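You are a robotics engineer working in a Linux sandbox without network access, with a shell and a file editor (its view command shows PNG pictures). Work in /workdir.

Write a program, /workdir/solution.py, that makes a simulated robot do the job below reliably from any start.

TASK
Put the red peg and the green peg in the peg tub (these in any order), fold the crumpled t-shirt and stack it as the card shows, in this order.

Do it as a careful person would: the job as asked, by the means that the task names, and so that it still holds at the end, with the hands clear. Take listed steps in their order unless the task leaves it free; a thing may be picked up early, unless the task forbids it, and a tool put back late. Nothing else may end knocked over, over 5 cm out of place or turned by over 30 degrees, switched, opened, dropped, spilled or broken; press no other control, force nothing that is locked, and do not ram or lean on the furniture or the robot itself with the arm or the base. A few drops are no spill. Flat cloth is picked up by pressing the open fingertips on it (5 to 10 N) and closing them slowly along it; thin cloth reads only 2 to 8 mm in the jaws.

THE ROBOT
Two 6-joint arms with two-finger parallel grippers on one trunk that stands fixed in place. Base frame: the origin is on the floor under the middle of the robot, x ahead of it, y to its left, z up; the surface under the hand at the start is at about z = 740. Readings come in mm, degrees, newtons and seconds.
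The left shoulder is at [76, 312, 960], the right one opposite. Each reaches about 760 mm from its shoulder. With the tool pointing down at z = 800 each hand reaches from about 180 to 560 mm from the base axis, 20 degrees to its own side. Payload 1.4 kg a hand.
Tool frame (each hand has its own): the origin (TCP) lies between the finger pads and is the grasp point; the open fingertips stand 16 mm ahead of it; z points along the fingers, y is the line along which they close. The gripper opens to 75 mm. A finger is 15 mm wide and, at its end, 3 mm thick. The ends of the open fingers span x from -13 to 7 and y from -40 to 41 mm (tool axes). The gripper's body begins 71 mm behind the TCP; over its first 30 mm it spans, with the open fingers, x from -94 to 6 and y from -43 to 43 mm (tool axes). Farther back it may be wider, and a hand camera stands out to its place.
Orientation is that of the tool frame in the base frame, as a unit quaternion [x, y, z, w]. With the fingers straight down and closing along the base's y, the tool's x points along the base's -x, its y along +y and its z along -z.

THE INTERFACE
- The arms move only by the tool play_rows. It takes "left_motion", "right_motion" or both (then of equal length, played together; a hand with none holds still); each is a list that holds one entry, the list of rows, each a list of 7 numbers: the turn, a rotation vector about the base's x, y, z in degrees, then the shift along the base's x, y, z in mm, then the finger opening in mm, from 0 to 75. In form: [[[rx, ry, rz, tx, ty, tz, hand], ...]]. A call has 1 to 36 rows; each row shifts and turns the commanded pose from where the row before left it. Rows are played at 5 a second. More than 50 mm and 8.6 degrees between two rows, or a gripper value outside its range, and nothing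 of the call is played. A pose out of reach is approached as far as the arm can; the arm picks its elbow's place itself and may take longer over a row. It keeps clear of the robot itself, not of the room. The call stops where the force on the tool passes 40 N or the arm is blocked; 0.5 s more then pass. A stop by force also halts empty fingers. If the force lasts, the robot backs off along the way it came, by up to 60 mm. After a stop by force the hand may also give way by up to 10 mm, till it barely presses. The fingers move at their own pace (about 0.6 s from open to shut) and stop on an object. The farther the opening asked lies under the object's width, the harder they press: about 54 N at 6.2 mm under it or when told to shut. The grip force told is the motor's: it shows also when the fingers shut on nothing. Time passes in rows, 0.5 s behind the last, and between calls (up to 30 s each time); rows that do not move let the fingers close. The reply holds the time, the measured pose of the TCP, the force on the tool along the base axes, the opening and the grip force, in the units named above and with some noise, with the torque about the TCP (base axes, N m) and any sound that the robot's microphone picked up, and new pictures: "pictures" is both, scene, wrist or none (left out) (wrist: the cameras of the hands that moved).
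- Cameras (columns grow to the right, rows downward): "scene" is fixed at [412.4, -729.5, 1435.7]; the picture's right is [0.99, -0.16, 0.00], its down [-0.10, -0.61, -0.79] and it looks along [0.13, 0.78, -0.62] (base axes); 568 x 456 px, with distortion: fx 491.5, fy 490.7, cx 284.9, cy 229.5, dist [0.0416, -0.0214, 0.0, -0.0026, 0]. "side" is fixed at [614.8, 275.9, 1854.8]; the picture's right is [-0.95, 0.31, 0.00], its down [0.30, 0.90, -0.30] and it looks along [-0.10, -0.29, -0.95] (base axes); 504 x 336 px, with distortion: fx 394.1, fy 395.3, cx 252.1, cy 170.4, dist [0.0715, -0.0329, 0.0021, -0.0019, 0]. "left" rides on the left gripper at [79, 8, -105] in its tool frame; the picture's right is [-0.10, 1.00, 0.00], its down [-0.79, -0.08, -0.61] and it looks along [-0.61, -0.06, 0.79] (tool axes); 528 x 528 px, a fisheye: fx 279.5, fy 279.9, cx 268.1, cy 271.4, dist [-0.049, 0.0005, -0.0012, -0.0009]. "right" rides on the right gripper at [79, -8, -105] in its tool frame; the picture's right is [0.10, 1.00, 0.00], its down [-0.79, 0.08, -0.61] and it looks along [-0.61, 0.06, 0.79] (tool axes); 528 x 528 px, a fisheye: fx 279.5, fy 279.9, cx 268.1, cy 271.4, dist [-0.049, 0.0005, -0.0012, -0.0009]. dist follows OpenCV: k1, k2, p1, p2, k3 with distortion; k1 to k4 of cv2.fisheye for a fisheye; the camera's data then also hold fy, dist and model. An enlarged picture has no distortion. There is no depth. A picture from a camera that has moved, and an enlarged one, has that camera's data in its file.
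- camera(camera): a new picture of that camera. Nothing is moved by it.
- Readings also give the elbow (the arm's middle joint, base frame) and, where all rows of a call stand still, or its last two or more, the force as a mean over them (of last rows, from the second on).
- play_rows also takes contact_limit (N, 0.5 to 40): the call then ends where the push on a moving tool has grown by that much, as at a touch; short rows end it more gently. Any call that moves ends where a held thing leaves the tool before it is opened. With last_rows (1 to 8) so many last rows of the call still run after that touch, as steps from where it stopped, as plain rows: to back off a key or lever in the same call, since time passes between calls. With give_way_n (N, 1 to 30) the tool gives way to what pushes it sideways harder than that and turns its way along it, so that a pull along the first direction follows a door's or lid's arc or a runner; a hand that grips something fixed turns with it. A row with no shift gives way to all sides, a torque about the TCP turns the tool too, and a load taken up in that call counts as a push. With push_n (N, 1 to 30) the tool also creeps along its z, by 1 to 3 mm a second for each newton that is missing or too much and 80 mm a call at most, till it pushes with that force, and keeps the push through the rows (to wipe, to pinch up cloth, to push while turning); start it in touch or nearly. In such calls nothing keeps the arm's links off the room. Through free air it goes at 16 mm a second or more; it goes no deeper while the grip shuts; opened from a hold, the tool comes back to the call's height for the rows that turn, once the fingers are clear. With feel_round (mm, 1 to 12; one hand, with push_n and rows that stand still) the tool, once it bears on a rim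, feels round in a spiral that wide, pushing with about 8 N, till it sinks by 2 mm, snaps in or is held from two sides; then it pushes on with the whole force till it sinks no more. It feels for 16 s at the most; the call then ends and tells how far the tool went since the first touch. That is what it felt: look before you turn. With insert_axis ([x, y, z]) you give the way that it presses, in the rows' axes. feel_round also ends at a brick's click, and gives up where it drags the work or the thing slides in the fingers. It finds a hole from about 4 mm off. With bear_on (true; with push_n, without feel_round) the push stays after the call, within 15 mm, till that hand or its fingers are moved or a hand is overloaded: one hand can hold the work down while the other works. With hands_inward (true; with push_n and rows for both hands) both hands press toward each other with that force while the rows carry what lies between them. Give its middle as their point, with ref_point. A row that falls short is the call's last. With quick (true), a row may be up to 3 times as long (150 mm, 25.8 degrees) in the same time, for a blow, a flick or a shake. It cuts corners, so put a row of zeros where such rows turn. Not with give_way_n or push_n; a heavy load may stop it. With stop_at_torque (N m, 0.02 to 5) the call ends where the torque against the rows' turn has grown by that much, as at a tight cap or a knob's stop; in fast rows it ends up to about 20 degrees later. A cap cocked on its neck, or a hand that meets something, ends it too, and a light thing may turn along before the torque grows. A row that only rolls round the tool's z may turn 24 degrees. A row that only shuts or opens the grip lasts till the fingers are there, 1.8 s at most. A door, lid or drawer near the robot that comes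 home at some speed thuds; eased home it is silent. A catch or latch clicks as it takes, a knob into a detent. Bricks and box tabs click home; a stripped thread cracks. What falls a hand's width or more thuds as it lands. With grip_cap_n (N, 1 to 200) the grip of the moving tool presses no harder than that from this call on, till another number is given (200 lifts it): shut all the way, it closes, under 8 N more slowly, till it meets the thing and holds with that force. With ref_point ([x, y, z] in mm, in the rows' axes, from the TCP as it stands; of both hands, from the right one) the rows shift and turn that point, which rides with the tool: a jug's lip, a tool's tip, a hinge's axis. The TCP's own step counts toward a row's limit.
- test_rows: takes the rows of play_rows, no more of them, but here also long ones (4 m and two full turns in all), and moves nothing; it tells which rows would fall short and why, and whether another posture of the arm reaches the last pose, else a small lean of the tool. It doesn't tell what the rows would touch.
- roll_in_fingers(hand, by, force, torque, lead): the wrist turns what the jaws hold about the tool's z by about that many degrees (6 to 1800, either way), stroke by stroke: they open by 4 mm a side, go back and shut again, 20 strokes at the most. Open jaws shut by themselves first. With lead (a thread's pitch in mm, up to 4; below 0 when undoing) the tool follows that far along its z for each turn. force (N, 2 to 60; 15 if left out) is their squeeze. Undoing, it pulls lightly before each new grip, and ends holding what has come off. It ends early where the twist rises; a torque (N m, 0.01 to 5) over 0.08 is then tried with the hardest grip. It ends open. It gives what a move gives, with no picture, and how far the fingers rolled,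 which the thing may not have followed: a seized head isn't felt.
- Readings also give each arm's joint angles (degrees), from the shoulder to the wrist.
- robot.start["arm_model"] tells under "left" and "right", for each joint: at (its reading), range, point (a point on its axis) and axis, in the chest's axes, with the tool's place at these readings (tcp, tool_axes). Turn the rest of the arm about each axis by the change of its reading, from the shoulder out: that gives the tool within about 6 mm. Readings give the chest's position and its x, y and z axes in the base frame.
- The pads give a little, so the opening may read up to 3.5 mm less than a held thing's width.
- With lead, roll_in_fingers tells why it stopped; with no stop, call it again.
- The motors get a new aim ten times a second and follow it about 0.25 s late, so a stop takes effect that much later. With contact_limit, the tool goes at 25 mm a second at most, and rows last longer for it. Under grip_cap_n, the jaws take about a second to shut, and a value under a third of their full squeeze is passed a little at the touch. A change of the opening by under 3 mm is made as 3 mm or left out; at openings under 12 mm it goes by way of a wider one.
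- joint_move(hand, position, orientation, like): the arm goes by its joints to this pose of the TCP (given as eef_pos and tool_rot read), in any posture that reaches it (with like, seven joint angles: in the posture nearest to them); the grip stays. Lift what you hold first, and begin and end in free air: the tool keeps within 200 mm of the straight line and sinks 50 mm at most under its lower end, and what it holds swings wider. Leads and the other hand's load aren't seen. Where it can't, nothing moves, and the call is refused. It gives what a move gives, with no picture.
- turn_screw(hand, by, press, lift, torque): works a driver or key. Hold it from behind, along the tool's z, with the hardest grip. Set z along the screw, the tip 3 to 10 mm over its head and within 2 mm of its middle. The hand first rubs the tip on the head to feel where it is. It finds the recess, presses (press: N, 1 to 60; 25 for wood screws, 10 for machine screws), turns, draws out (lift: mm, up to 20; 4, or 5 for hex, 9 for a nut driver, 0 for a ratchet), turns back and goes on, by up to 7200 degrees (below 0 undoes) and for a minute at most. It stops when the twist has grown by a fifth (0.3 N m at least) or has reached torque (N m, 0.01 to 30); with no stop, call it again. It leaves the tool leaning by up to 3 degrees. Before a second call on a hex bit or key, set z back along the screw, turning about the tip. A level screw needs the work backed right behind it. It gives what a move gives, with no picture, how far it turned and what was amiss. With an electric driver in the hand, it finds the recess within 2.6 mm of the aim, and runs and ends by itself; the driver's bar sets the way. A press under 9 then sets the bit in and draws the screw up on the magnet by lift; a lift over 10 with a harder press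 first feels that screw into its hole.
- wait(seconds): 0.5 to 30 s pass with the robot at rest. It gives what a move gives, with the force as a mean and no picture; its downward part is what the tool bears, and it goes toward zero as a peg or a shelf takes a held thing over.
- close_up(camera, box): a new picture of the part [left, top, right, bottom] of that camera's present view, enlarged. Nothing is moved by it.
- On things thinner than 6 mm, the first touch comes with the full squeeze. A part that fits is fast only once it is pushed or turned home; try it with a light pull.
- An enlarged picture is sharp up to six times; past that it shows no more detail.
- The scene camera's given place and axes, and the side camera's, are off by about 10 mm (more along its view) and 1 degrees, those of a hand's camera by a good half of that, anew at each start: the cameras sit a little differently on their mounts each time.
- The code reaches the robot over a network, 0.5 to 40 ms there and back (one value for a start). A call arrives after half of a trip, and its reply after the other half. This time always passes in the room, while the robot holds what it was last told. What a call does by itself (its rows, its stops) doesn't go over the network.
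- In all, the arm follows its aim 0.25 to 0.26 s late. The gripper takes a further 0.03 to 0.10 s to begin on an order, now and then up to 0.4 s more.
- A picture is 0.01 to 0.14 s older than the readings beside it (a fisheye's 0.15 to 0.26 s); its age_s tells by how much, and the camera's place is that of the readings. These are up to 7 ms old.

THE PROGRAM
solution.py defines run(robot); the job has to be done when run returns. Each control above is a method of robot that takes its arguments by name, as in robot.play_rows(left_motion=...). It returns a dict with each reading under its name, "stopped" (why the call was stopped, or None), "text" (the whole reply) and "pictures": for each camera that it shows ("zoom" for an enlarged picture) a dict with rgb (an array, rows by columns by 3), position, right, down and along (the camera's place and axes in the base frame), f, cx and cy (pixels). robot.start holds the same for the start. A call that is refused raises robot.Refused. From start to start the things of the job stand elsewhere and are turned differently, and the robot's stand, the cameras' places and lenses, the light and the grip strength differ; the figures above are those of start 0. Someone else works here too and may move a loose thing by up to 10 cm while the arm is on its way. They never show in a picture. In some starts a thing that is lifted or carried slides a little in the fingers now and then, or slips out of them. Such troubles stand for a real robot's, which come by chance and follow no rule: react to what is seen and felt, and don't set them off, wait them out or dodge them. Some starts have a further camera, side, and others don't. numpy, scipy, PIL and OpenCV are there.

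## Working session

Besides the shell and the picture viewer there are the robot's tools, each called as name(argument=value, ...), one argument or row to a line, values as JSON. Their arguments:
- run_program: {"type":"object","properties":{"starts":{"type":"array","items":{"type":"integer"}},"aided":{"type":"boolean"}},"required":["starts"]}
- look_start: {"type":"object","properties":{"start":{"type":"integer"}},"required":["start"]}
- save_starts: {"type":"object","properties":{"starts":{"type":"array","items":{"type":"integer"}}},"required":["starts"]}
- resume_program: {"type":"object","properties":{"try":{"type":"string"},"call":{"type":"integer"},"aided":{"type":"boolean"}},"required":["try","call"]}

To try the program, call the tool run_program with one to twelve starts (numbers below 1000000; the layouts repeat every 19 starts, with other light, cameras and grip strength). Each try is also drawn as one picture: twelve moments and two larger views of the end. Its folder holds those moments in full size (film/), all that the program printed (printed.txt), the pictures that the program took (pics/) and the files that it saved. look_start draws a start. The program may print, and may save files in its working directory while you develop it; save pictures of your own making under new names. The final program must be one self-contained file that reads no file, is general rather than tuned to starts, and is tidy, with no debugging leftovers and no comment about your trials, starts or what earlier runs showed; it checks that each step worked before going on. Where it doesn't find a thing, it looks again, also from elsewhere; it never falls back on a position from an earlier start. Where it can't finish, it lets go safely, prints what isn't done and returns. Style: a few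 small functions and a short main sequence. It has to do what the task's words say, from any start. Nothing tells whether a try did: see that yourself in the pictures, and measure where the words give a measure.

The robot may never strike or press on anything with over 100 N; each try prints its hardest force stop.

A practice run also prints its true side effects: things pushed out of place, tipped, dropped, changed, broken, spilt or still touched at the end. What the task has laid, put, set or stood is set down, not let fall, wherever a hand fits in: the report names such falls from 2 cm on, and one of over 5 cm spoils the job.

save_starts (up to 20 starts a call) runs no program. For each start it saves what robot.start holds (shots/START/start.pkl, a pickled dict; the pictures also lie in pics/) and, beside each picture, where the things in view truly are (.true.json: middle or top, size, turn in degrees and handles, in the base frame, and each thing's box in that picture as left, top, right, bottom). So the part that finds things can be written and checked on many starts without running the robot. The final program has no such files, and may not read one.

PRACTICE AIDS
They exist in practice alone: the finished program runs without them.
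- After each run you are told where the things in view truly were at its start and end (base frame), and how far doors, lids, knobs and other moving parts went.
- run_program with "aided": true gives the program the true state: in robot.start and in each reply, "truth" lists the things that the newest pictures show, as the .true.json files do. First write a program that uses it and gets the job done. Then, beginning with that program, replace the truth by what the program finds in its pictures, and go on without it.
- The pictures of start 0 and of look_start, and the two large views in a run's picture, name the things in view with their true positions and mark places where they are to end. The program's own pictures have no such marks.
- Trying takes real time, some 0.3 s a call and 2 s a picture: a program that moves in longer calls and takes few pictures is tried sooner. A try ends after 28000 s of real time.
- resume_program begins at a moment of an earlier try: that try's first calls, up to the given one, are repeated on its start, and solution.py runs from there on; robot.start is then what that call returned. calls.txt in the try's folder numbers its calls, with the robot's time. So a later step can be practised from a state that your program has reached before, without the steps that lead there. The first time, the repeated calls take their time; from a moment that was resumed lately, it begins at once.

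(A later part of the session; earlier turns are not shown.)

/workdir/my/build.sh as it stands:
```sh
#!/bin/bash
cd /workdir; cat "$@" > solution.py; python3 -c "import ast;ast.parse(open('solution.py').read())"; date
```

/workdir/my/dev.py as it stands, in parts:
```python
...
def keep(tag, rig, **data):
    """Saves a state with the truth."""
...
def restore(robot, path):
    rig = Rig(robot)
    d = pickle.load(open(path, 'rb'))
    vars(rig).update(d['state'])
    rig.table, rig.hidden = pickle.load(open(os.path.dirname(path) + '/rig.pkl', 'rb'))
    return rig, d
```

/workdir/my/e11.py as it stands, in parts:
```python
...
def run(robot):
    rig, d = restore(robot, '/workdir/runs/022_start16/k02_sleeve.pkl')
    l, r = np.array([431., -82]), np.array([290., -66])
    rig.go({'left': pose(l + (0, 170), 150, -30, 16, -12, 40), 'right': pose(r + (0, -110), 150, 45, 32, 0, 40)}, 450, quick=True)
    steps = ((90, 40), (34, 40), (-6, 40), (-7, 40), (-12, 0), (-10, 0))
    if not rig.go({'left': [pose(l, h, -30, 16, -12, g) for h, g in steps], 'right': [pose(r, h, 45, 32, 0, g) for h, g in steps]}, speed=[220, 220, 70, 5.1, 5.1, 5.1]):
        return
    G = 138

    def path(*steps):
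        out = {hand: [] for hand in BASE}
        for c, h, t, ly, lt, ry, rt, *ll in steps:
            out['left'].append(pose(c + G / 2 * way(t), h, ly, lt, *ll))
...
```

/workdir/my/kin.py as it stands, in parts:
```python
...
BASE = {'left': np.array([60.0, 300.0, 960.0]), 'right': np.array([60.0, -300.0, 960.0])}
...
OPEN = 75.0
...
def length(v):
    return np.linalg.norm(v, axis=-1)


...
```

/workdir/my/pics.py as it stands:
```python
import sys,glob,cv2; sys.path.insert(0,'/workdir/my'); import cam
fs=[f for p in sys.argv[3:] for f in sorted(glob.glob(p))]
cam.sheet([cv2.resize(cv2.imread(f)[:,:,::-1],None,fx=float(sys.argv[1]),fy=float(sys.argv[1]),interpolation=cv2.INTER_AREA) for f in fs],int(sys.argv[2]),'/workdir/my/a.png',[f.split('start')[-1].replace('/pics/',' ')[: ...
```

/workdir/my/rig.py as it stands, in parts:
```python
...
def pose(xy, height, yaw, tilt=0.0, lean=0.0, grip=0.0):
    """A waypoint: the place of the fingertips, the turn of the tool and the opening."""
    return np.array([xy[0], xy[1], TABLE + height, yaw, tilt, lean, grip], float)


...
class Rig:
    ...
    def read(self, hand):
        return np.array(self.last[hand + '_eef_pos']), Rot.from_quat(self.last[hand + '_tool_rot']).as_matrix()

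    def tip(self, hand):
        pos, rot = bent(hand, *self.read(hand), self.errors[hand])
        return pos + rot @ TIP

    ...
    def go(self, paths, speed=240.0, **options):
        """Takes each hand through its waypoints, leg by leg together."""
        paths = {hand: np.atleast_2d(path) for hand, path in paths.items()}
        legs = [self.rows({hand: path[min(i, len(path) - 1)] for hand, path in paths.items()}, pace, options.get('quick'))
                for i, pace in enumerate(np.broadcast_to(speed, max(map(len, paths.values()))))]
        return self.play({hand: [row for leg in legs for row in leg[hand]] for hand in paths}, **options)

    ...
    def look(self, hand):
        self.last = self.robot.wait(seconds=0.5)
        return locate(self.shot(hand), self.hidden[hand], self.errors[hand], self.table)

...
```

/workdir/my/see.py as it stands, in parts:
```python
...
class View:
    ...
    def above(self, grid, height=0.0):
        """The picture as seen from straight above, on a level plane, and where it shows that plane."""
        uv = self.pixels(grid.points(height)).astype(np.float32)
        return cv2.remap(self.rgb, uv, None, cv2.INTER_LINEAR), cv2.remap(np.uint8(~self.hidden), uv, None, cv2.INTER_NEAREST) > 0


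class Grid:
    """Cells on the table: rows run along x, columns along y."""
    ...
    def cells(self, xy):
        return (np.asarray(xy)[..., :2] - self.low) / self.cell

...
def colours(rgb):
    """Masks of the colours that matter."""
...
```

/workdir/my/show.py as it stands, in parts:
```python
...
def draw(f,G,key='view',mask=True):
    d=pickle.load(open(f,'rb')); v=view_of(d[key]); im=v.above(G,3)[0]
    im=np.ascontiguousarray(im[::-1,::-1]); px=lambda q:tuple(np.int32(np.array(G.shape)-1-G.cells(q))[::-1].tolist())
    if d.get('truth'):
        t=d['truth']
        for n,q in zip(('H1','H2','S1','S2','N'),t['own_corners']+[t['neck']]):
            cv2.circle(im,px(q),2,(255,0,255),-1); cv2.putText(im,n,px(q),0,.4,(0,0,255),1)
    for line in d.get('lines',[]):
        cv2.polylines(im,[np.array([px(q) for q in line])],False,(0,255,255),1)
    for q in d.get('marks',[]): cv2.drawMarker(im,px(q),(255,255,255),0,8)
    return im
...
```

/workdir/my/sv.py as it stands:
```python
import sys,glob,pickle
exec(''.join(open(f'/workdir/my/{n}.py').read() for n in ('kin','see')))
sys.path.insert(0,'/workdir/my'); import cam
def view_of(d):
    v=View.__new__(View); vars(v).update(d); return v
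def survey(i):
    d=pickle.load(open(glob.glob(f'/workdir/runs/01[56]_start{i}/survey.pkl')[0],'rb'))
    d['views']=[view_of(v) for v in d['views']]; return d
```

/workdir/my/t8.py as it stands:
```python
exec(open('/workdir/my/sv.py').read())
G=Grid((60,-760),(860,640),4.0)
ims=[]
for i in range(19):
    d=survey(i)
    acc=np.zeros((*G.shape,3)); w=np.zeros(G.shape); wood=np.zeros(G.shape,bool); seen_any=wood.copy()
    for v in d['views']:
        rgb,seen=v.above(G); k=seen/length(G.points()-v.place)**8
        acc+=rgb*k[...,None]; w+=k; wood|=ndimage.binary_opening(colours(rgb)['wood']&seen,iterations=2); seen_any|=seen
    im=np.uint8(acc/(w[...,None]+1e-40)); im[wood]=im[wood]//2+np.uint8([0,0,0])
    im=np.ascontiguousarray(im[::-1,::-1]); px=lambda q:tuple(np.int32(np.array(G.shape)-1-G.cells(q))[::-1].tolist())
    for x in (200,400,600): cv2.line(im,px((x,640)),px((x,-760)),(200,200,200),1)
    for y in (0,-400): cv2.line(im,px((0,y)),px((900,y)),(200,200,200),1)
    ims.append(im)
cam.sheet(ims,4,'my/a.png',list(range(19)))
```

```bash
cd /workdir; sed -n 36,60p my/e2.py; grep -h -A4 -i "pinch" runs/005_start0/printed.txt runs/005_start13/printed.txt runs/005_start0/log.txt runs/005_start13/log.txt 2>/dev/null| cut -c1-250 | head -40; grep -h "STOP\|stopped" runs/007_start18/log.txt runs/007_start3/log.txt | cut -c1-300
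```

```text
                if best is None or cost < best[0]:
                    best = cost, yaw, tilt
                break
    return best[1:]


def pinch(rig, hand, xy, across, opening=44, force=7):
    yaw, tilt = level(hand, xy, across)
    log('pinch', hand, xy, across, yaw, tilt)
    rig.go({hand: [pose(xy, 130, yaw, tilt, grip=opening), pose(xy, 40, yaw, tilt, grip=opening), pose(xy, 8, yaw, tilt, grip=opening)]})
    rig.play({hand: [[0, 0, 0, 0, 0, 0.01, g] for g in [opening] * 4 + [opening * .75, opening * .5, opening * .25, 0, 0, 0]]}, push_n=force)
    rig.aim[hand][6] = 0
    return yaw, tilt


def snap(rig, tag, hand='right'):
    view = rig.look(hand)
    m = cloth(rig, view)
    extra = {}
    if 'side' in rig.robot.start['pictures']:
        extra['side'] = rig.robot.camera(camera='side')['pictures']['side']
    keep(tag, rig, view=view, mask=m, **extra)
    return WORK.xy(np.argwhere(m))


pinch right [ 459.6 -183.8] 201.69220200518902 -70 0
  [29.6|56] r [ 447 -184  901] e[-12  -1 153] w47.0 f0 
  [31.8|62] r [ 460 -182  751] e[1 1 3] w44.0 f0 
  [35.4|95] r [ 462 -181  739] e[ 2  2 -9] w5.5 f35 
  [40.6|172] r [ 397 -186 1275] e[ -3  -6 -25] w5.0 f33 
--
pinch right [ 269.9 -308.8] 55.56635365831614 -40 0
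  [63.5|286] r [ 273 -311  740] e[ 3 -3 -8] w41.0 f0 stopped in row 25 (right hand): the force on the tool passed its limit at 40 N (the readings are from after the stop); the commanded pose is now the measured one stops so far: 1, the hardest at 40 
  [72.1|401] r [ 280 -306  738] e[ 6  4 -1] w3.6 f54  stops so far: 1, the hardest at 40 N
  [76.8|456] r [ 392 -186 1285] e[ -8  -5 -14] w3.4 f54  stops so far: 1, the hardest at 40 N
## 4 hang t=76.8 open 0.1 top 1324.0 [[438, -237, 875], [385, -147, 973], [382, -170, 1246], [424, -117, 982], [368, -138, 1234]]
--
pinch right [ 347.8 -142.1] -49.27211950136817 40 0
  [26.4|55] r [ 351 -142  752] e[3 0 4] w43.3 f0 
  [34.1|167] r [ 354 -144  744] e[ 6 -2 -4] w3.1 f13 
  [38.6|223] r [ 395 -180 1275] e[ -5   0 -24] w3.1 f13 
## 2 hang t=38.6 open 0.11 top 1286.0 [[401, -224, 782], [394, -75, 940], [392, -178, 1263], [397, -169, 819], [417, -114, 1053]]
--
pinch right [ 421.9 -212. ] -90.5126923161834 0 0
  [60.5|335] r [ 419 -211  741] e[-3  0 -7] w42.9 f0 
  [68.6|428] r [ 419 -214  740] e[-2 -3 -8] w3.1 f16 
  [72.8|478] r [ 397 -181 1273] e[ -3  -1 -27] w3.1 f14 
## 4 hang t=72.8 open 0.14 top 1283.0 [[447, -185, 956], [358, -107, 800], [427, -252, 816], [372, -184, 1263], [348, -167, 1040]]
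  [34.9|198] r [349 -31 751] e[ 4  1 23] F[ 0 -1  1] w7.1 f1 stopped in row 12 (right hand): the held thing left the tool; the commanded pose is now the measured one
  [33.1|163] r [ 444 -109  873] e- F[ 0  1 -1] w0.0 f36 stopped in row 4 (right hand): the held thing left the tool; the commanded pose is now the measured one
  [332.9|514] r [ 425 -128  753] e[-22 -19  25] F[4 2 2] w7.6 f0 stopped in row 12 (right hand): the held thing left the tool; the commanded pose is now the measured one
```

```bash
cd /workdir
python3 - <<'EOF'
s=open('my/e11.py').read()
a=s.index("    steps = ((90, 40)"); b=s.index("    G = 138")
s=s[:a]+"""    press(rig, {'left': pose(l, 0, -30, 16, -12, 40), 'right': pose(r, 0, 45, 32, 0, 40)})
"""+s[b:]
open('my/e11.py','w').write(s)
open('my/lib.py','a').write('''

def press(rig, spots, depth=11):
    """Presses the open fingertips on the cloth at these waypoints and closes them along it."""
    lifted = lambda p, by, shut=0: p + (0, 0, by, 0, 0, 0, -shut * p[6])
    rig.go({hand: [lifted(p, 90), lifted(p, 36), lifted(p, 2)] for hand, p in spots.items()}, [220, 220, 60])
    low = {hand: max(rig.tip(hand)[2] - p[2], 0) - depth for hand, p in spots.items()}
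    rig.go({hand: [lifted(p, low[hand] + 2), lifted(p, low[hand] + 1), lifted(p, low[hand] - 3, 1), lifted(p, low[hand] - 1, 1)] for hand, p in spots.items()}, [70, 5.1, 4.1, 5.1])
''')
EOF
my/build.sh my/kin.py my/see.py my/rig.py my/dev.py my/lib.py my/e11.py
```

```text
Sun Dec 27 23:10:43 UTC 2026
```

resume_program(
  try="022_start16",
  call=131,
  aided=true,
)

```text
start 16: the program ran to its end; ended at 230 s after 17 calls; force stops 0; side effects: none; picture: runs/025_start16/film.png
truly, at the start (base frame, mm): red peg middle [516.0, 502.0, 747.0], turned -102.0 degrees; peg tub top [601.0, 369.0, 744.0], turned -85.0 degrees; green peg middle [550.0, 220.0, 747.0], turned -38.0 degrees; yellow t-shirt middle [496.0, 47.0, 768.0], its own corners (two of the hem, then the upper outer ends) [[495.0, -10.0, 741.0], [404.0, 62.0, 742.0], [402.0, 55.0, 742.0], [548.0, 42.0, 741.0]], the middle of its top edge [531.0, 113.0, 745.0], 19% lying open; folded yellow t-shirt middle [335.0, 381.0, 771.0], turned -87.0 degrees; folded yellow t-shirt middle [348.0, 375.0, 750.0], turned -89.0 degrees
truly, at the end (base frame, mm): red peg middle [516.0, 502.0, 747.0], turned -102.0 degrees; peg tub top [601.0, 369.0, 744.0], turned -85.0 degrees; green peg middle [550.0, 220.0, 747.0], turned -38.0 degrees; yellow t-shirt middle [369.0, 100.0, 755.0], its own corners (two of the hem, then the upper outer ends) [[465.0, 152.0, 749.0], [461.0, 24.0, 752.0], [320.0, 116.0, 748.0], [395.0, 199.0, 747.0]], the middle of its top edge [404.0, 96.0, 769.0], 27% lying open; folded yellow t-shirt middle [335.0, 381.0, 771.0], turned -87.0 degrees; folded yellow t-shirt middle [348.0, 375.0, 750.0], turned -89.0 degrees; peg tub middle [601.0, 369.0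, 762.0], turned -85.0 degrees; folding card middle [787.0, 205.0, 873.0], turned -85.0 degrees
```

```bash
cd /workdir; cut -c1-320 runs/025_start16/log.txt; ls runs/025_start16/pics; G="(140,-100),(600,330)" python3 my/show.py 0.8 2 'runs/025_start16/k0*'; cp my/a.png my/b.png; python3 my/pics.py 1 3 'runs/025_start16/pics/*.png'
```

```text
  [206.5|3] l [427  92 888] e[-4  4 -2  0  0  0] F[ 2 -1  0] w39.6 f0 r [ 290 -176  893] e[0 0 3 0 0 0] F[4 1 3] w39.8 f0 stops so far: 1
  [209.0|7] l [429 -83 749] e[-2 -1  7  0  0  0] F[-1  1  4] w39.6 f0 r [294 -63 745] e[4 2 3 1 0 0] F[ 0 -1  6] w39.8 f0 stops so far: 1
  [212.4|24] l [430 -89 748] e[-1 -7 11 -1  0  0] F[ 6 -4  3] w4.6 f36 r [308 -56 745] e[17 10 11  2 -3 -1] F[ 0 -2  5] w3.8 f33 stops so far: 1
  [214.7|36] l [ 410  -55 1015] e[-6 -4 -5  0  0 -1] F[-8  4 -6] w4.3 f35 r [ 306 -130 1019] e[ 2  0 -1  0  0 -1] F[ 1  0 -2] w3.4 f55 stops so far: 1
## 1 half t=214.7 open 0.27 top 1036.0 [[448, -266, 747], [332, -300, 759], [396, -148, 911], [387, -136, 963], [322, -108, 1025]]
  [218.7|59] l [ 426  193 1178] e[ 1 -6 -2  0  0 -1] F[2 0 3] w4.3 f34 r [ 421   60 1177] e[-3 -1 -3  0  2  0] F[-6 -4 -8] w3.4 f56 stops so far: 1
## 2 hang t=219.8 open 0.1 top 1210.0 [[467, 118, 806], [493, 34, 800], [471, 119, 1053], [481, 169, 1132], [413, 93, 1193]]
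  [222.8|83] l [228 196 944] e[ 3 -3 -1 -1 -1  0] F[ 4 -2  2] w3.6 f55 r [227  66 944] e[ 2  4 -1  1  0  0] F[6 7 1] w3.4 f55 stops so far: 1
## 3 mid t=222.8 open 0.32 top 981.0 [[460, 151, 748], [459, 25, 753], [285, 120, 811], [279, 195, 885], [224, 96, 953]]
  [225.9|108] l [424 193 772] e[-2 -6  2 -1 -1  0] F[-6 -1  3] w3.6 f55 r [425  64 773] e[-1  3  3  1  0  0] F[-9 -5  0] w3.4 f56 stops so far: 1
## 4 down t=225.9 open 0.27 top 810.0 [[464, 154, 748], [461, 25, 752], [320, 116, 748], [396, 199, 746], [427, 94, 782]]
  [227.7|120] l [445 195 865] e[-5 -4 -5  0  0  0] F[ 0 -1 -2] w29.5 f0 r [448  58 863] e[-2 -3 -7 -1  1 -1] F[-9 -7 -2] w30.5 f0 stops so far: 1
  [229.0|124] l [299 416 960] e[-1 -4  0  0  0  0] F[3 1 2] w74.9 f0 r [400  57 965] e[ 0 -3 -5  0  1  0] F[8 7 4] w74.9 f0 stops so far: 1
locate 36 [-1.1  0.5 -0.3 -0.9 -3.  -0.1] 0.18
## 5 laid t=230.0 open 0.27 top 803.0 [[465, 152, 749], [461, 24, 752], [320, 116, 748], [395, 199, 747], [404, 96, 769]]
161_scene.json
161_scene.png
166_scene.json
166_scene.png
169_scene.json
169_scene.png
171_scene.json
171_scene.png
173_scene.json
173_scene.png
177_right.json
177_right.png
178_scene.json
178_scene.png
```

View /workdir/my/a.png

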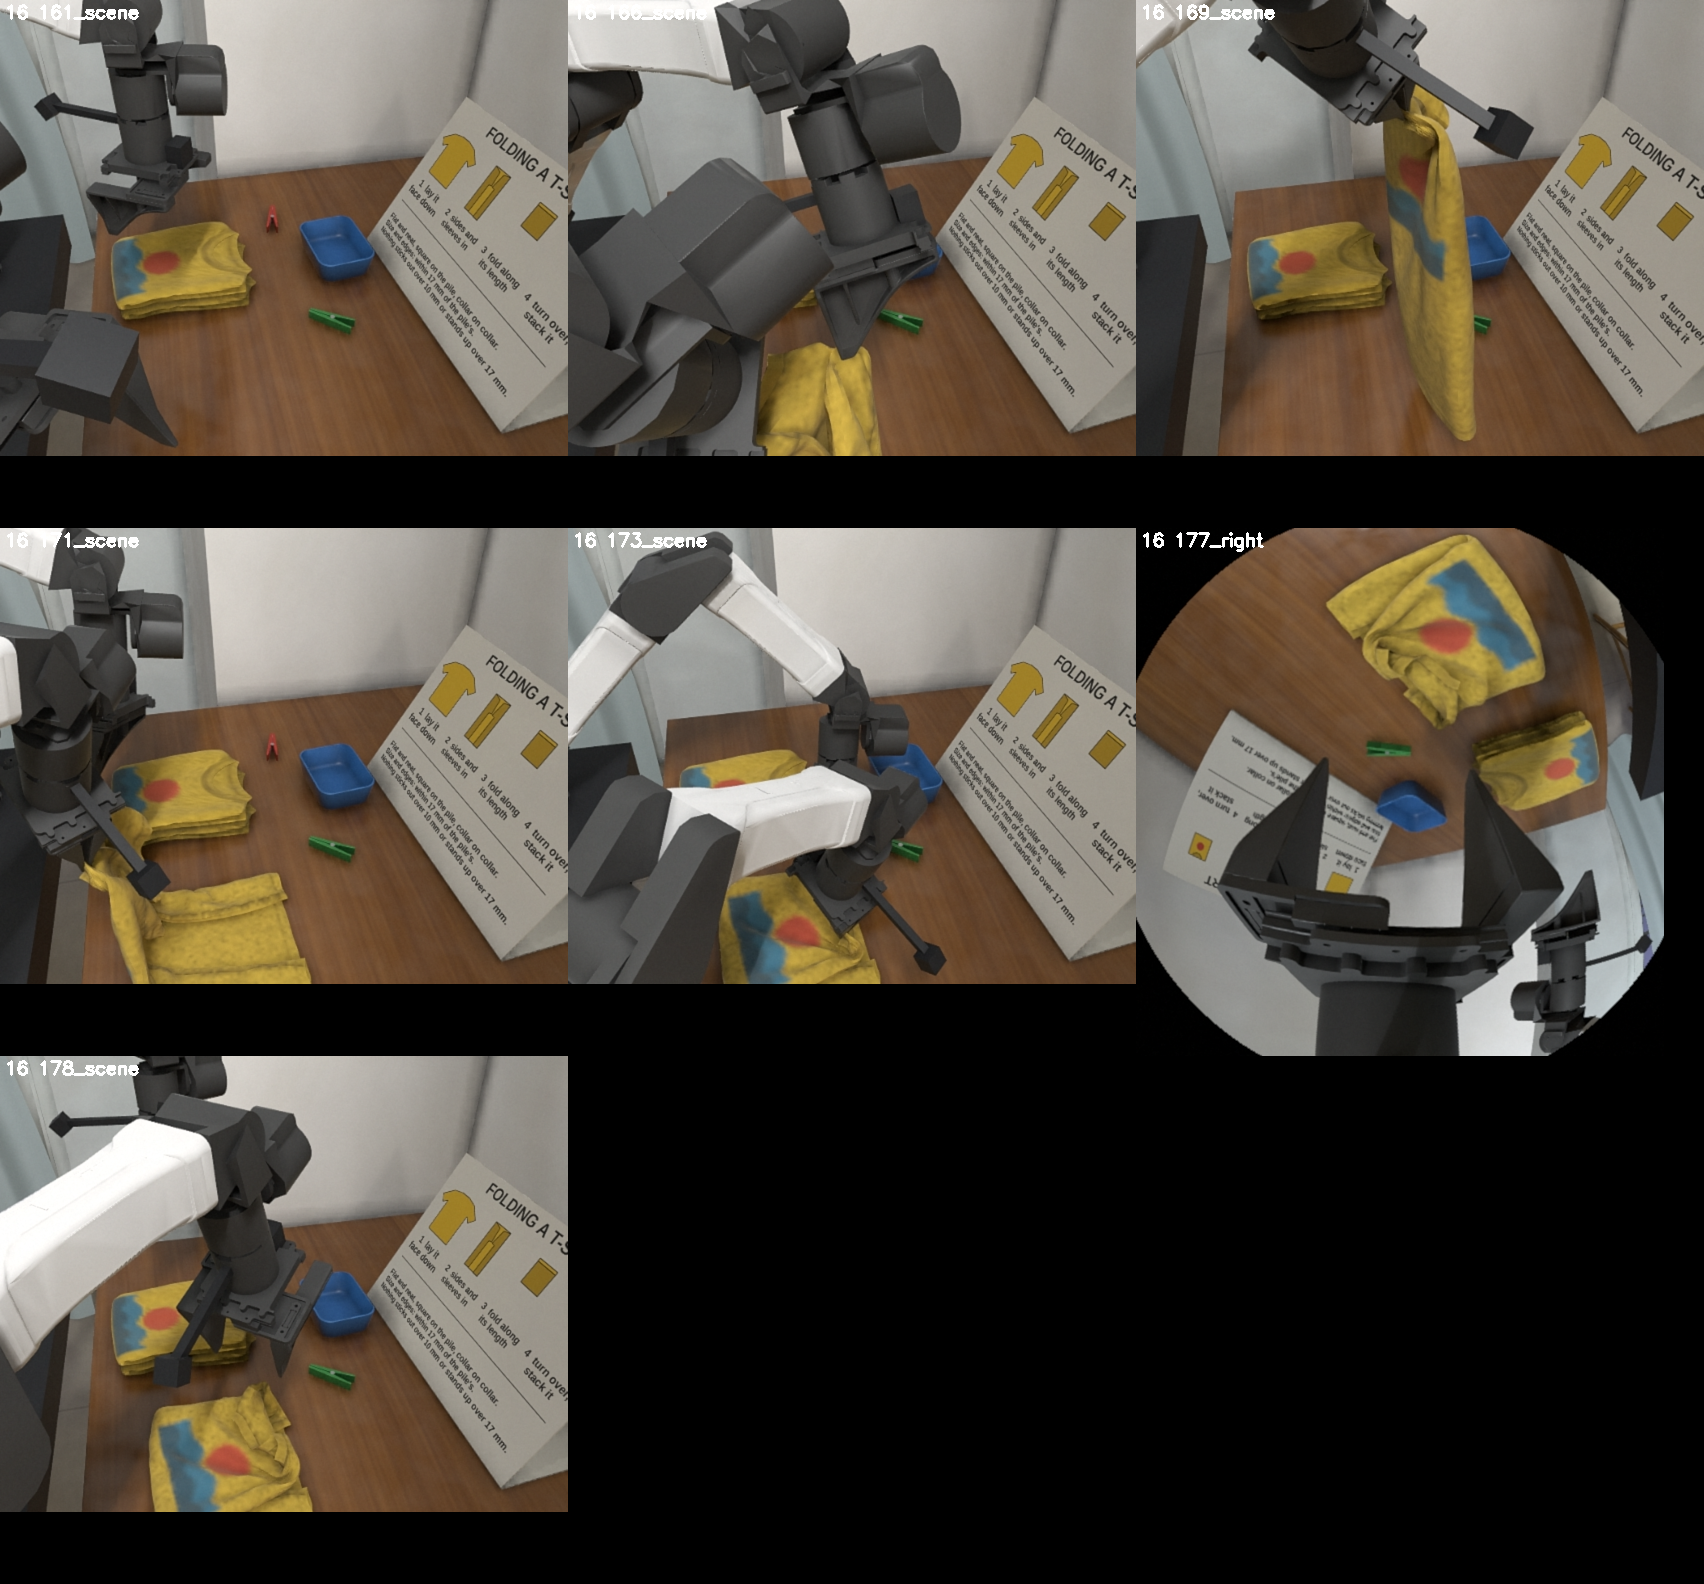

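View /workdir/my/b.png

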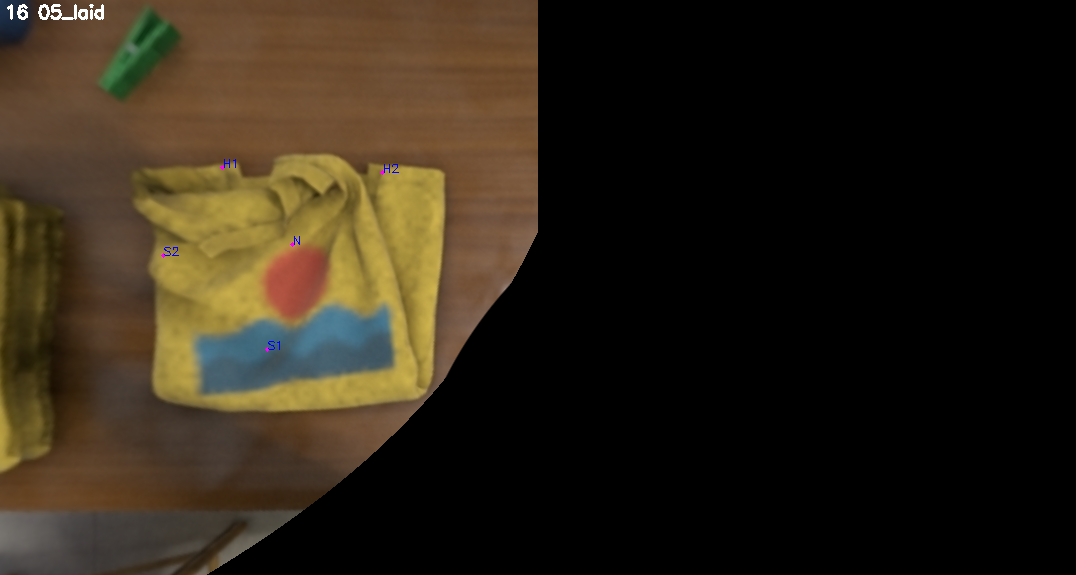

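```bash
cd /workdir
cat > my/e14.py <<'EOF'


def run(robot):
    rig, d = restore(robot, '/workdir/runs/025_start16/k05_laid.pkl')
    l, r = np.array([287., 188]), np.array([291., 5])
    rig.go({'left': pose(l + (0, 120), 150, 60, -15, 0, 36), 'right': pose(r + (0, -80), 150, 120, 20, 0, 36)}, 450, quick=True)
    press(rig, {'left': pose(l, 0, 60, -12, 0, 36), 'right': pose(r, 0, 120, 15, 0, 36)})
    G = length(rig.tip('left') - rig.tip('right')) - 2

    def path(*steps):
        return {'left': [pose((x, y + G / 2), h, 60, -12) for x, y, h in steps], 'right': [pose((x, y - G / 2), h, 120, 15) for x, y, h in steps]}

    y = 381
    rig.go(path((310, 97, 80), (380, 97, 230), (400, 130, 300), (430, y, 300)), 180)
    rig.last = robot.wait(seconds=0.6)
    rig.last['truth'] = robot.camera(camera='scene')['truth']
    keep('hang', rig)
    rig.go(path((430, y, 265), (260, y, 100), (228, y, 62)), 130)
    ends = {hand: rig.aim[hand].copy() for hand in BASE}
    rig.go({hand: [p + (0, 0, 1, 0, 0, 0, 34), p + (-10, 0, 10, 0, 0, 0, 34), p + (-10, 0, 100, 0, 0, 0, 34)] for hand, p in ends.items()}, [5.1, 80, 220])
    rig.go({'left': pose((380, 380), 200, 0, grip=OPEN), 'right': pose((300, -100), 230, 50, grip=OPEN)}, 450, quick=True)
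    view = rig.look('left')
    rig.last['truth'] = robot.camera(camera='scene')['truth']
    keep('laid', rig, view=view)
EOF
my/build.sh my/kin.py my/see.py my/rig.py my/dev.py my/lib.py my/e14.py; tail -1 runs/025_start16/calls.txt
```

```text
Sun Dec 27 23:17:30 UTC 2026
148 230.2 s camera
```

resume_program(
  try="025_start16",
  call=148,
  aided=true,
)

```text
start 16: the program ran to its end; ended at 260 s after 12 calls; force stops 0; side effects: none; picture: runs/026_start16/film.png
truly, at the start (base frame, mm): red peg middle [516.0, 502.0, 747.0], turned -102.0 degrees; peg tub top [601.0, 369.0, 744.0], turned -85.0 degrees; green peg middle [550.0, 220.0, 747.0], turned -38.0 degrees; yellow t-shirt middle [496.0, 47.0, 768.0], its own corners (two of the hem, then the upper outer ends) [[495.0, -10.0, 741.0], [404.0, 62.0, 742.0], [402.0, 55.0, 742.0], [548.0, 42.0, 741.0]], the middle of its top edge [531.0, 113.0, 745.0], 19% lying open; folded yellow t-shirt middle [335.0, 381.0, 771.0], turned -87.0 degrees; folded yellow t-shirt middle [348.0, 375.0, 750.0], turned -89.0 degrees
truly, at the end (base frame, mm): red peg middle [516.0, 502.0, 747.0], turned -102.0 degrees; peg tub top [601.0, 369.0, 744.0], turned -85.0 degrees; green peg middle [550.0, 220.0, 747.0], turned -38.0 degrees; yellow t-shirt middle [312.0, 369.0, 795.0], its own corners (two of the hem, then the upper outer ends) [[402.0, 442.0, 793.0], [376.0, 260.0, 763.0], [325.0, 391.0, 786.0], [343.0, 469.0, 782.0]], the middle of its top edge [431.0, 362.0, 785.0], 32% lying open; folded yellow t-shirt middle [335.0, 381.0, 771.0], turned -87.0 degrees; folded yellow t-shirt middle [348.0, 375.0, 750.0], turned -89.0 degrees; peg tub middle [601.0, 369.0, 762.0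], turned -85.0 degrees
```

```bash
cd /workdir; cut -c1-320 runs/026_start16/log.txt; python3 my/pics.py 1 2 'runs/026_start16/pics/*.png'
```

```text
  [231.6|178] l [284 309 887] e[-3  1 -3  0  0  0] F[6 2 0] w36.0 f0 r [293 -78 888] e[ 2 -2 -2 -1  0 -1] F[4 3 1] w36.0 f0 stops so far: 1
  [233.9|186] l [287 184 745] e[ 0 -4  3 -1  0  0] F[0 2 8] w36.0 f0 r [294   5 747] e[3 0 5 0 0 0] F[ 0 -1  6] w36.0 f0 stops so far: 1
  [246.5|276] l [294 177 743] e[  7 -10   9  -3  -2   0] F[2 1 8] w1.0 f52 r [301  12 746] e[10  6 11  1 -2 -1] F[ 0 -2  6] w7.0 f20 stops so far: 1
  [250.9|303] l [ 428  459 1039] e[-2 -4 -1  0  0  0] F[-4 -4 -4] w1.0 f51 r [ 429  294 1034] e[ 0 -5 -6 -1  1  0] F[ -6 -10  -4] w6.7 f18 stops so far: 1
## 1 hang t=252.1 open 0.12 top 1055.0 [[415, 431, 827], [468, 308, 870], [394, 396, 910], [390, 464, 897], [446, 355, 836]]
  [255.4|330] l [230 461 801] e[ 2 -2 -1  0 -1  0] F[2 1 0] w1.0 f51 r [232 299 804] e[4 0 2 0 0 0] F[3 5 0] w6.5 f17 stops so far: 1
  [257.0|340] l [218 462 898] e[ 0 -1 -4  0  0  0] F[-2 -1 -1] w33.8 f0 r [219 299 896] e[ 2 -1 -6 -1  0  0] F[ 3 10  1] w34.3 f0 stops so far: 1
  [258.5|342] l [378 379 939] e[-2 -1 -1  0  0  0] F[-7 -1 -3] w74.9 f0 r [ 301 -101  967] e[ 1 -1 -3  0  0  0] F[5 4 3] w74.9 f0 stops so far: 1
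locate 28 [-0.7 -0.  -0.2  0.1 -1.7 -0.1] 0.39
## 2 laid t=259.5 open 0.32 top 822.0 [[402, 442, 793], [376, 260, 763], [325, 391, 786], [343, 469, 782], [431, 362, 785]]
```

View /workdir/my/a.png

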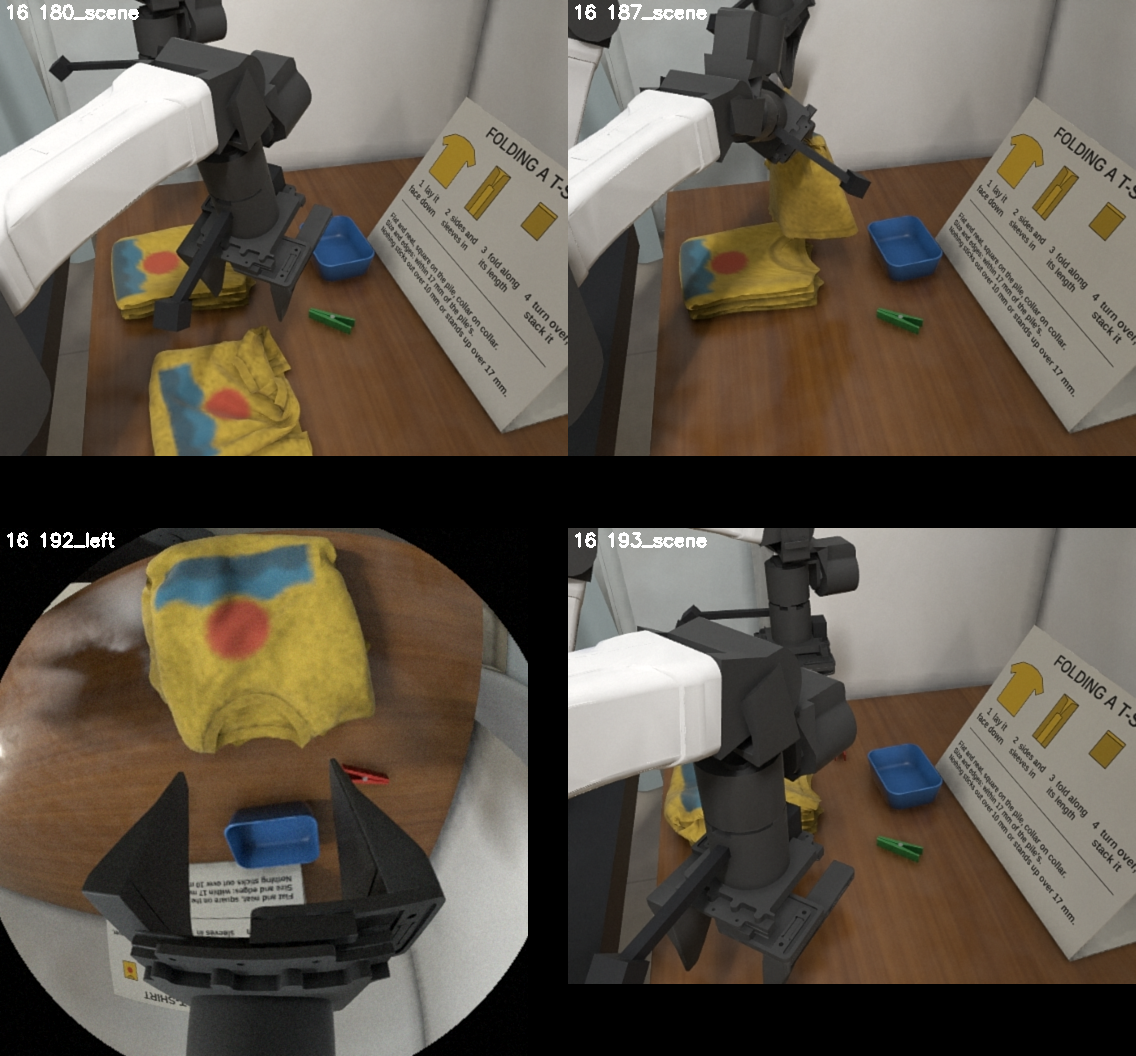

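```bash
cd /workdir; sed -i "s/im=v.above(G,3)\[0\]/im=v.above(G,float(__import__('os').environ.get('H',3)))[0]/" my/show.py; H=55 G="(160,220),(500,540)" python3 my/show.py 0.5 2 'runs/026_start16/k0*'
```

```text
(no output)
```

View /workdir/my/a.png

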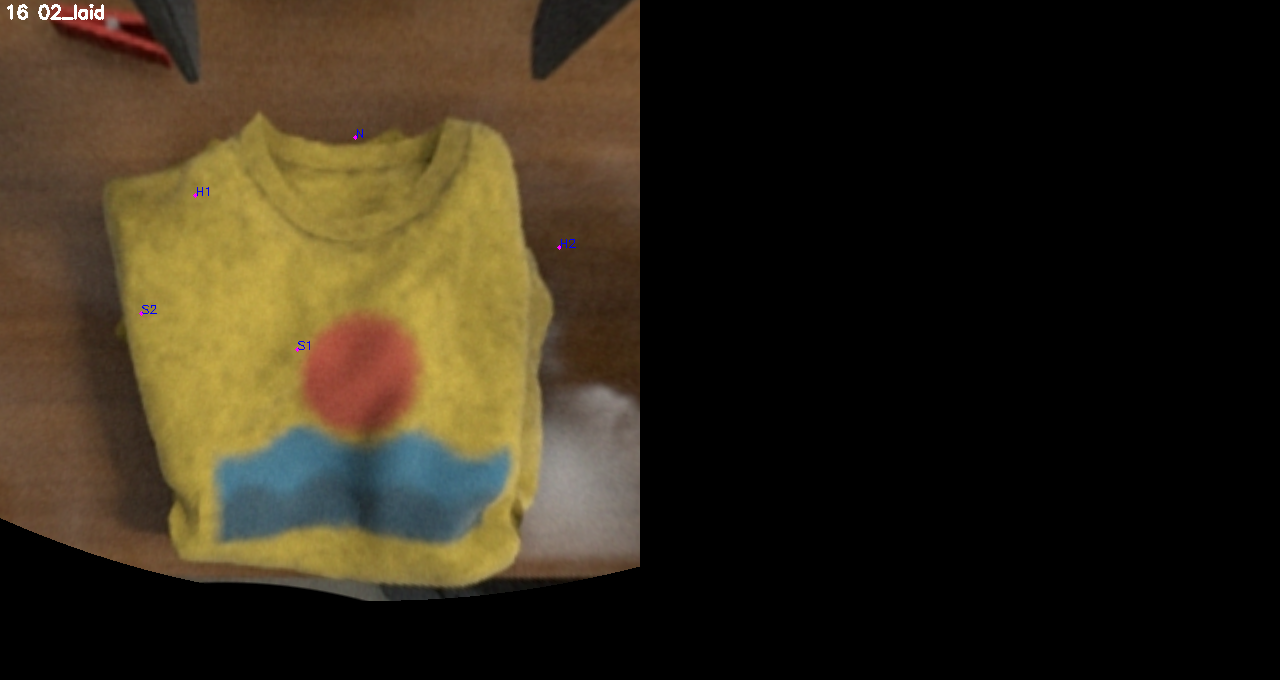

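View /workdir/runs/026_start16/film.png

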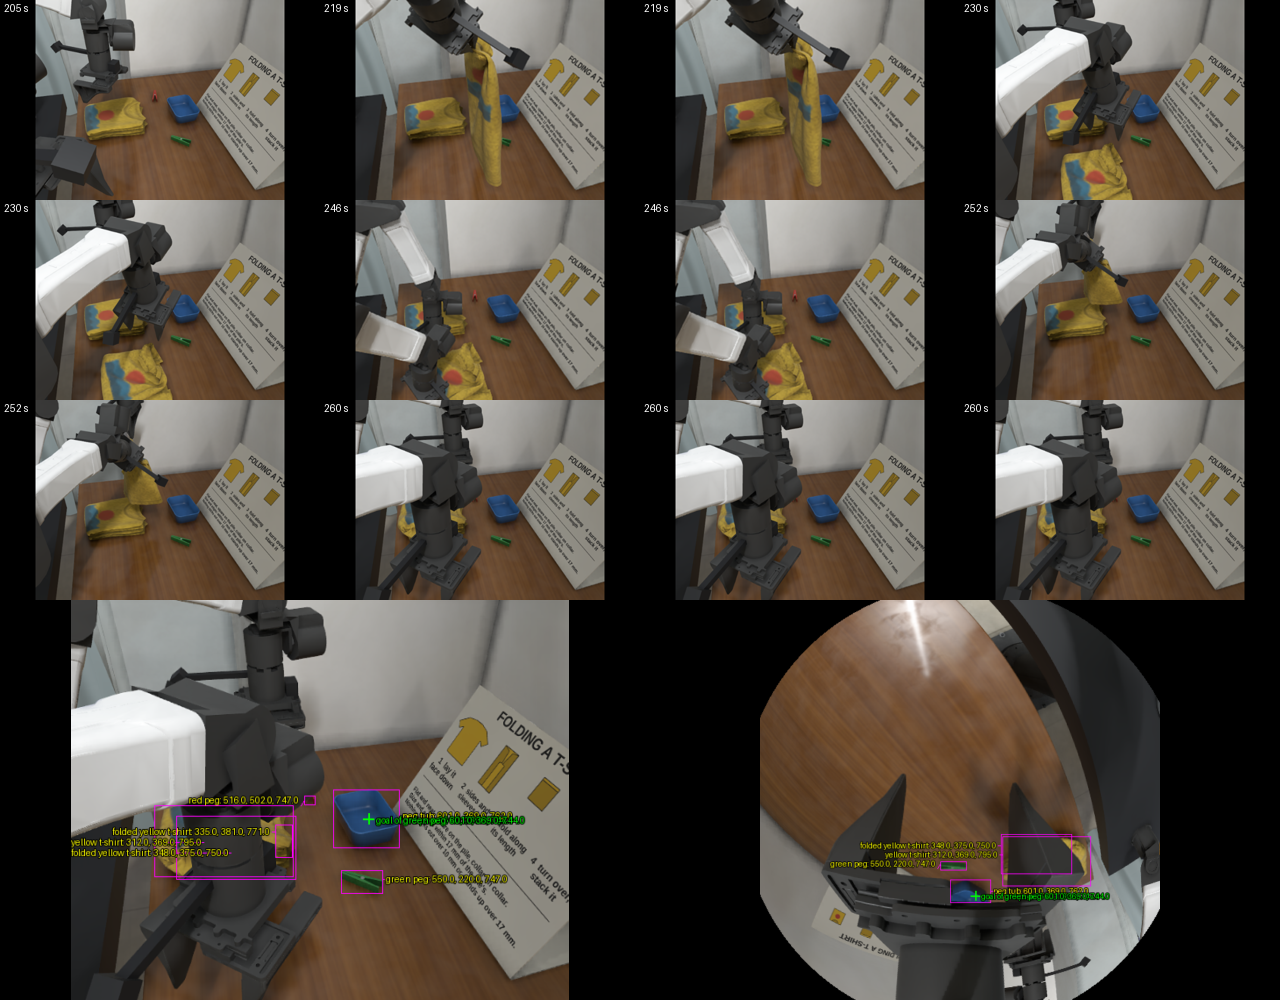

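```bash
cd /workdir
G="(120,-720),(720,120)" python3 my/show.py 2.8 6 'runs/007_start0/k*' 'runs/007_start16/k*' 'runs/007_start2/k*' 'runs/007_start13/k*' 'runs/007_start15/k*' 'runs/007_start5/k*'
```

```text
(no output)
```

View /workdir/my/a.png

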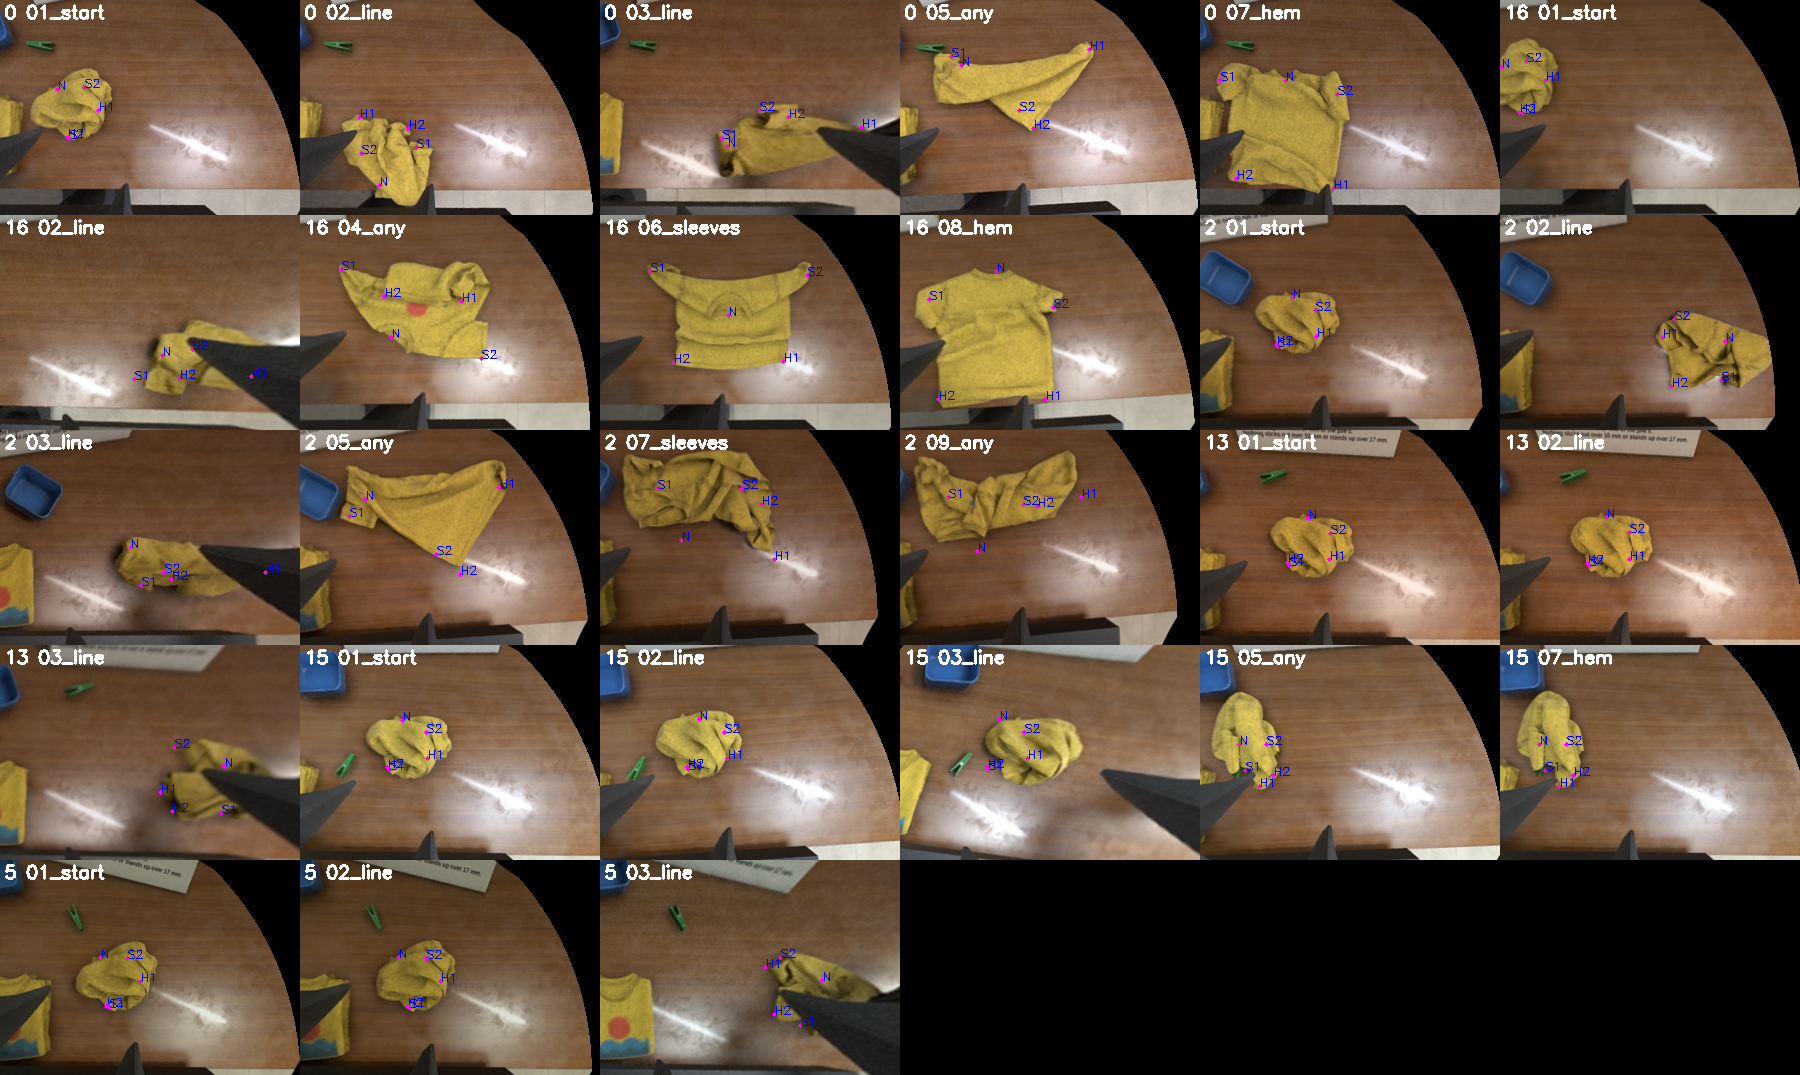

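```bash
cd /workdir; cat > my/t9.py <<'EOF'
exec(open('/workdir/my/sv.py').read())
G=Grid((60,-760),(860,640),4.0)
for i in range(19):
    d=survey(i)
    wood=np.zeros(G.shape,bool)
    for v in d['views']:
        rgb,seen=v.above(G); wood|=ndimage.binary_opening(colours(rgb)['wood']&seen,iterations=2)
    out=[]
    for y in (-60,-170,-300,-480,-620):
        col=wood[:,int(G.cells((0,y))[1])-2:int(G.cells((0,y))[1])+3].any(1); xs=60+4*np.nonzero(col)[0]
        out.append('%d:%d-%d'%(y,xs.min(),xs.max()) if len(xs) else '-')
    T={t['name']:t for t in d['things']} if isinstance(d['things'],list) else d['things']
    g=lambda n:[round(x) for x in T[n]['centre'][:2]]+[round(T[n].get('yaw',0))] if n in T else None
    print(i,*out,'tub',g('peg tub'),'pile',g('folded yellow t-shirt'),'card',g('folding card'),'shirt',g('yellow t-shirt'))
EOF
python3 my/t9.py; python3 my/t8.py
```

```text
0 -60:68-724 -170:60-748 -300:112-776 -480:188-856 -620:184-856 tub [612, 145, -69] pile None card None shirt [423, -103, 0]
1 -60:64-628 -170:68-600 -300:76-856 -480:140-856 -620:152-856 tub [602, 241, -93] pile None card None shirt [431, -85, 0]
2 -60:128-672 -170:128-688 -300:128-856 -480:148-856 -620:144-856 tub [523, 34, -121] pile None card None shirt [417, -168, 0]
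3 -60:60-696 -170:60-716 -300:60-732 -480:120-856 -620:176-856 tub None pile None card None shirt [430, -224, 0]
4 -60:60-856 -170:60-856 -300:60-664 -480:60-828 -620:60-856 tub None pile None card None shirt [508, -284, 0]
5 -60:120-716 -170:108-688 -300:116-656 -480:120-856 -620:136-856 tub None pile None card None shirt [395, -221, 0]
6 -60:96-680 -170:96-664 -300:92-640 -480:176-856 -620:232-856 tub [558, 88, -90] pile None card None shirt [350, -276, 0]
7 -60:76-744 -170:60-752 -300:104-856 -480:180-856 -620:176-856 tub [588, -114, -103] pile None card None shirt [483, -253, 0]
8 -60:108-656 -170:60-664 -300:104-676 -480:108-856 -620:128-856 tub None pile None card None shirt [383, -155, 0]
9 -60:120-856 -170:196-856 -300:120-856 -480:152-856 -620:60-856 tub [297, 492, -45] pile None card [625, 385, -57] shirt [342, 133, 0]
10 -60:60-756 -170:60-768 -300:60-856 -480:120-856 -620:188-856 tub [606, -23, -90] pile None card None shirt [498, -250, 0]
11 -60:136-772 -170:192-764 -300:124-752 -480:200-856 -620:200-856 tub None pile None card None shirt [472, -200, 0]
12 -60:112-856 -170:88-760 -300:116-756 -480:188-848 -620:188-856 tub None pile None card None shirt [485, -233, 0]
13 -60:60-668 -170:60-664 -300:60-656 -480:116-856 -620:124-856 tub [564, 155, -69] pile None card None shirt [398, -207, 0]
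14 -60:116-740 -170:112-716 -300:112-704 -480:188-856 -620:188-856 tub None pile None card None shirt [484, -160, 0]
15 -60:124-696 -170:116-700 -300:108-700 -480:132-856 -620:132-856 tub [617, 52, -87] pile None card None shirt [438, -199, 0]
16 -60:124-856 -170:116-856 -300:192-856 -480:192-856 -620:192-856 tub [601, 369, -85] pile None card None shirt [496, 47, 0]
17 -60:100-704 -170:68-712 -300:116-856 -480:136-856 -620:132-856 tub [583, -26, -28] pile None card None shirt [463, -197, 0]
18 -60:96-720 -170:60-724 -300:60-732 -480:184-856 -620:180-856 tub None pile None card None shirt [403, -144, 0]
```

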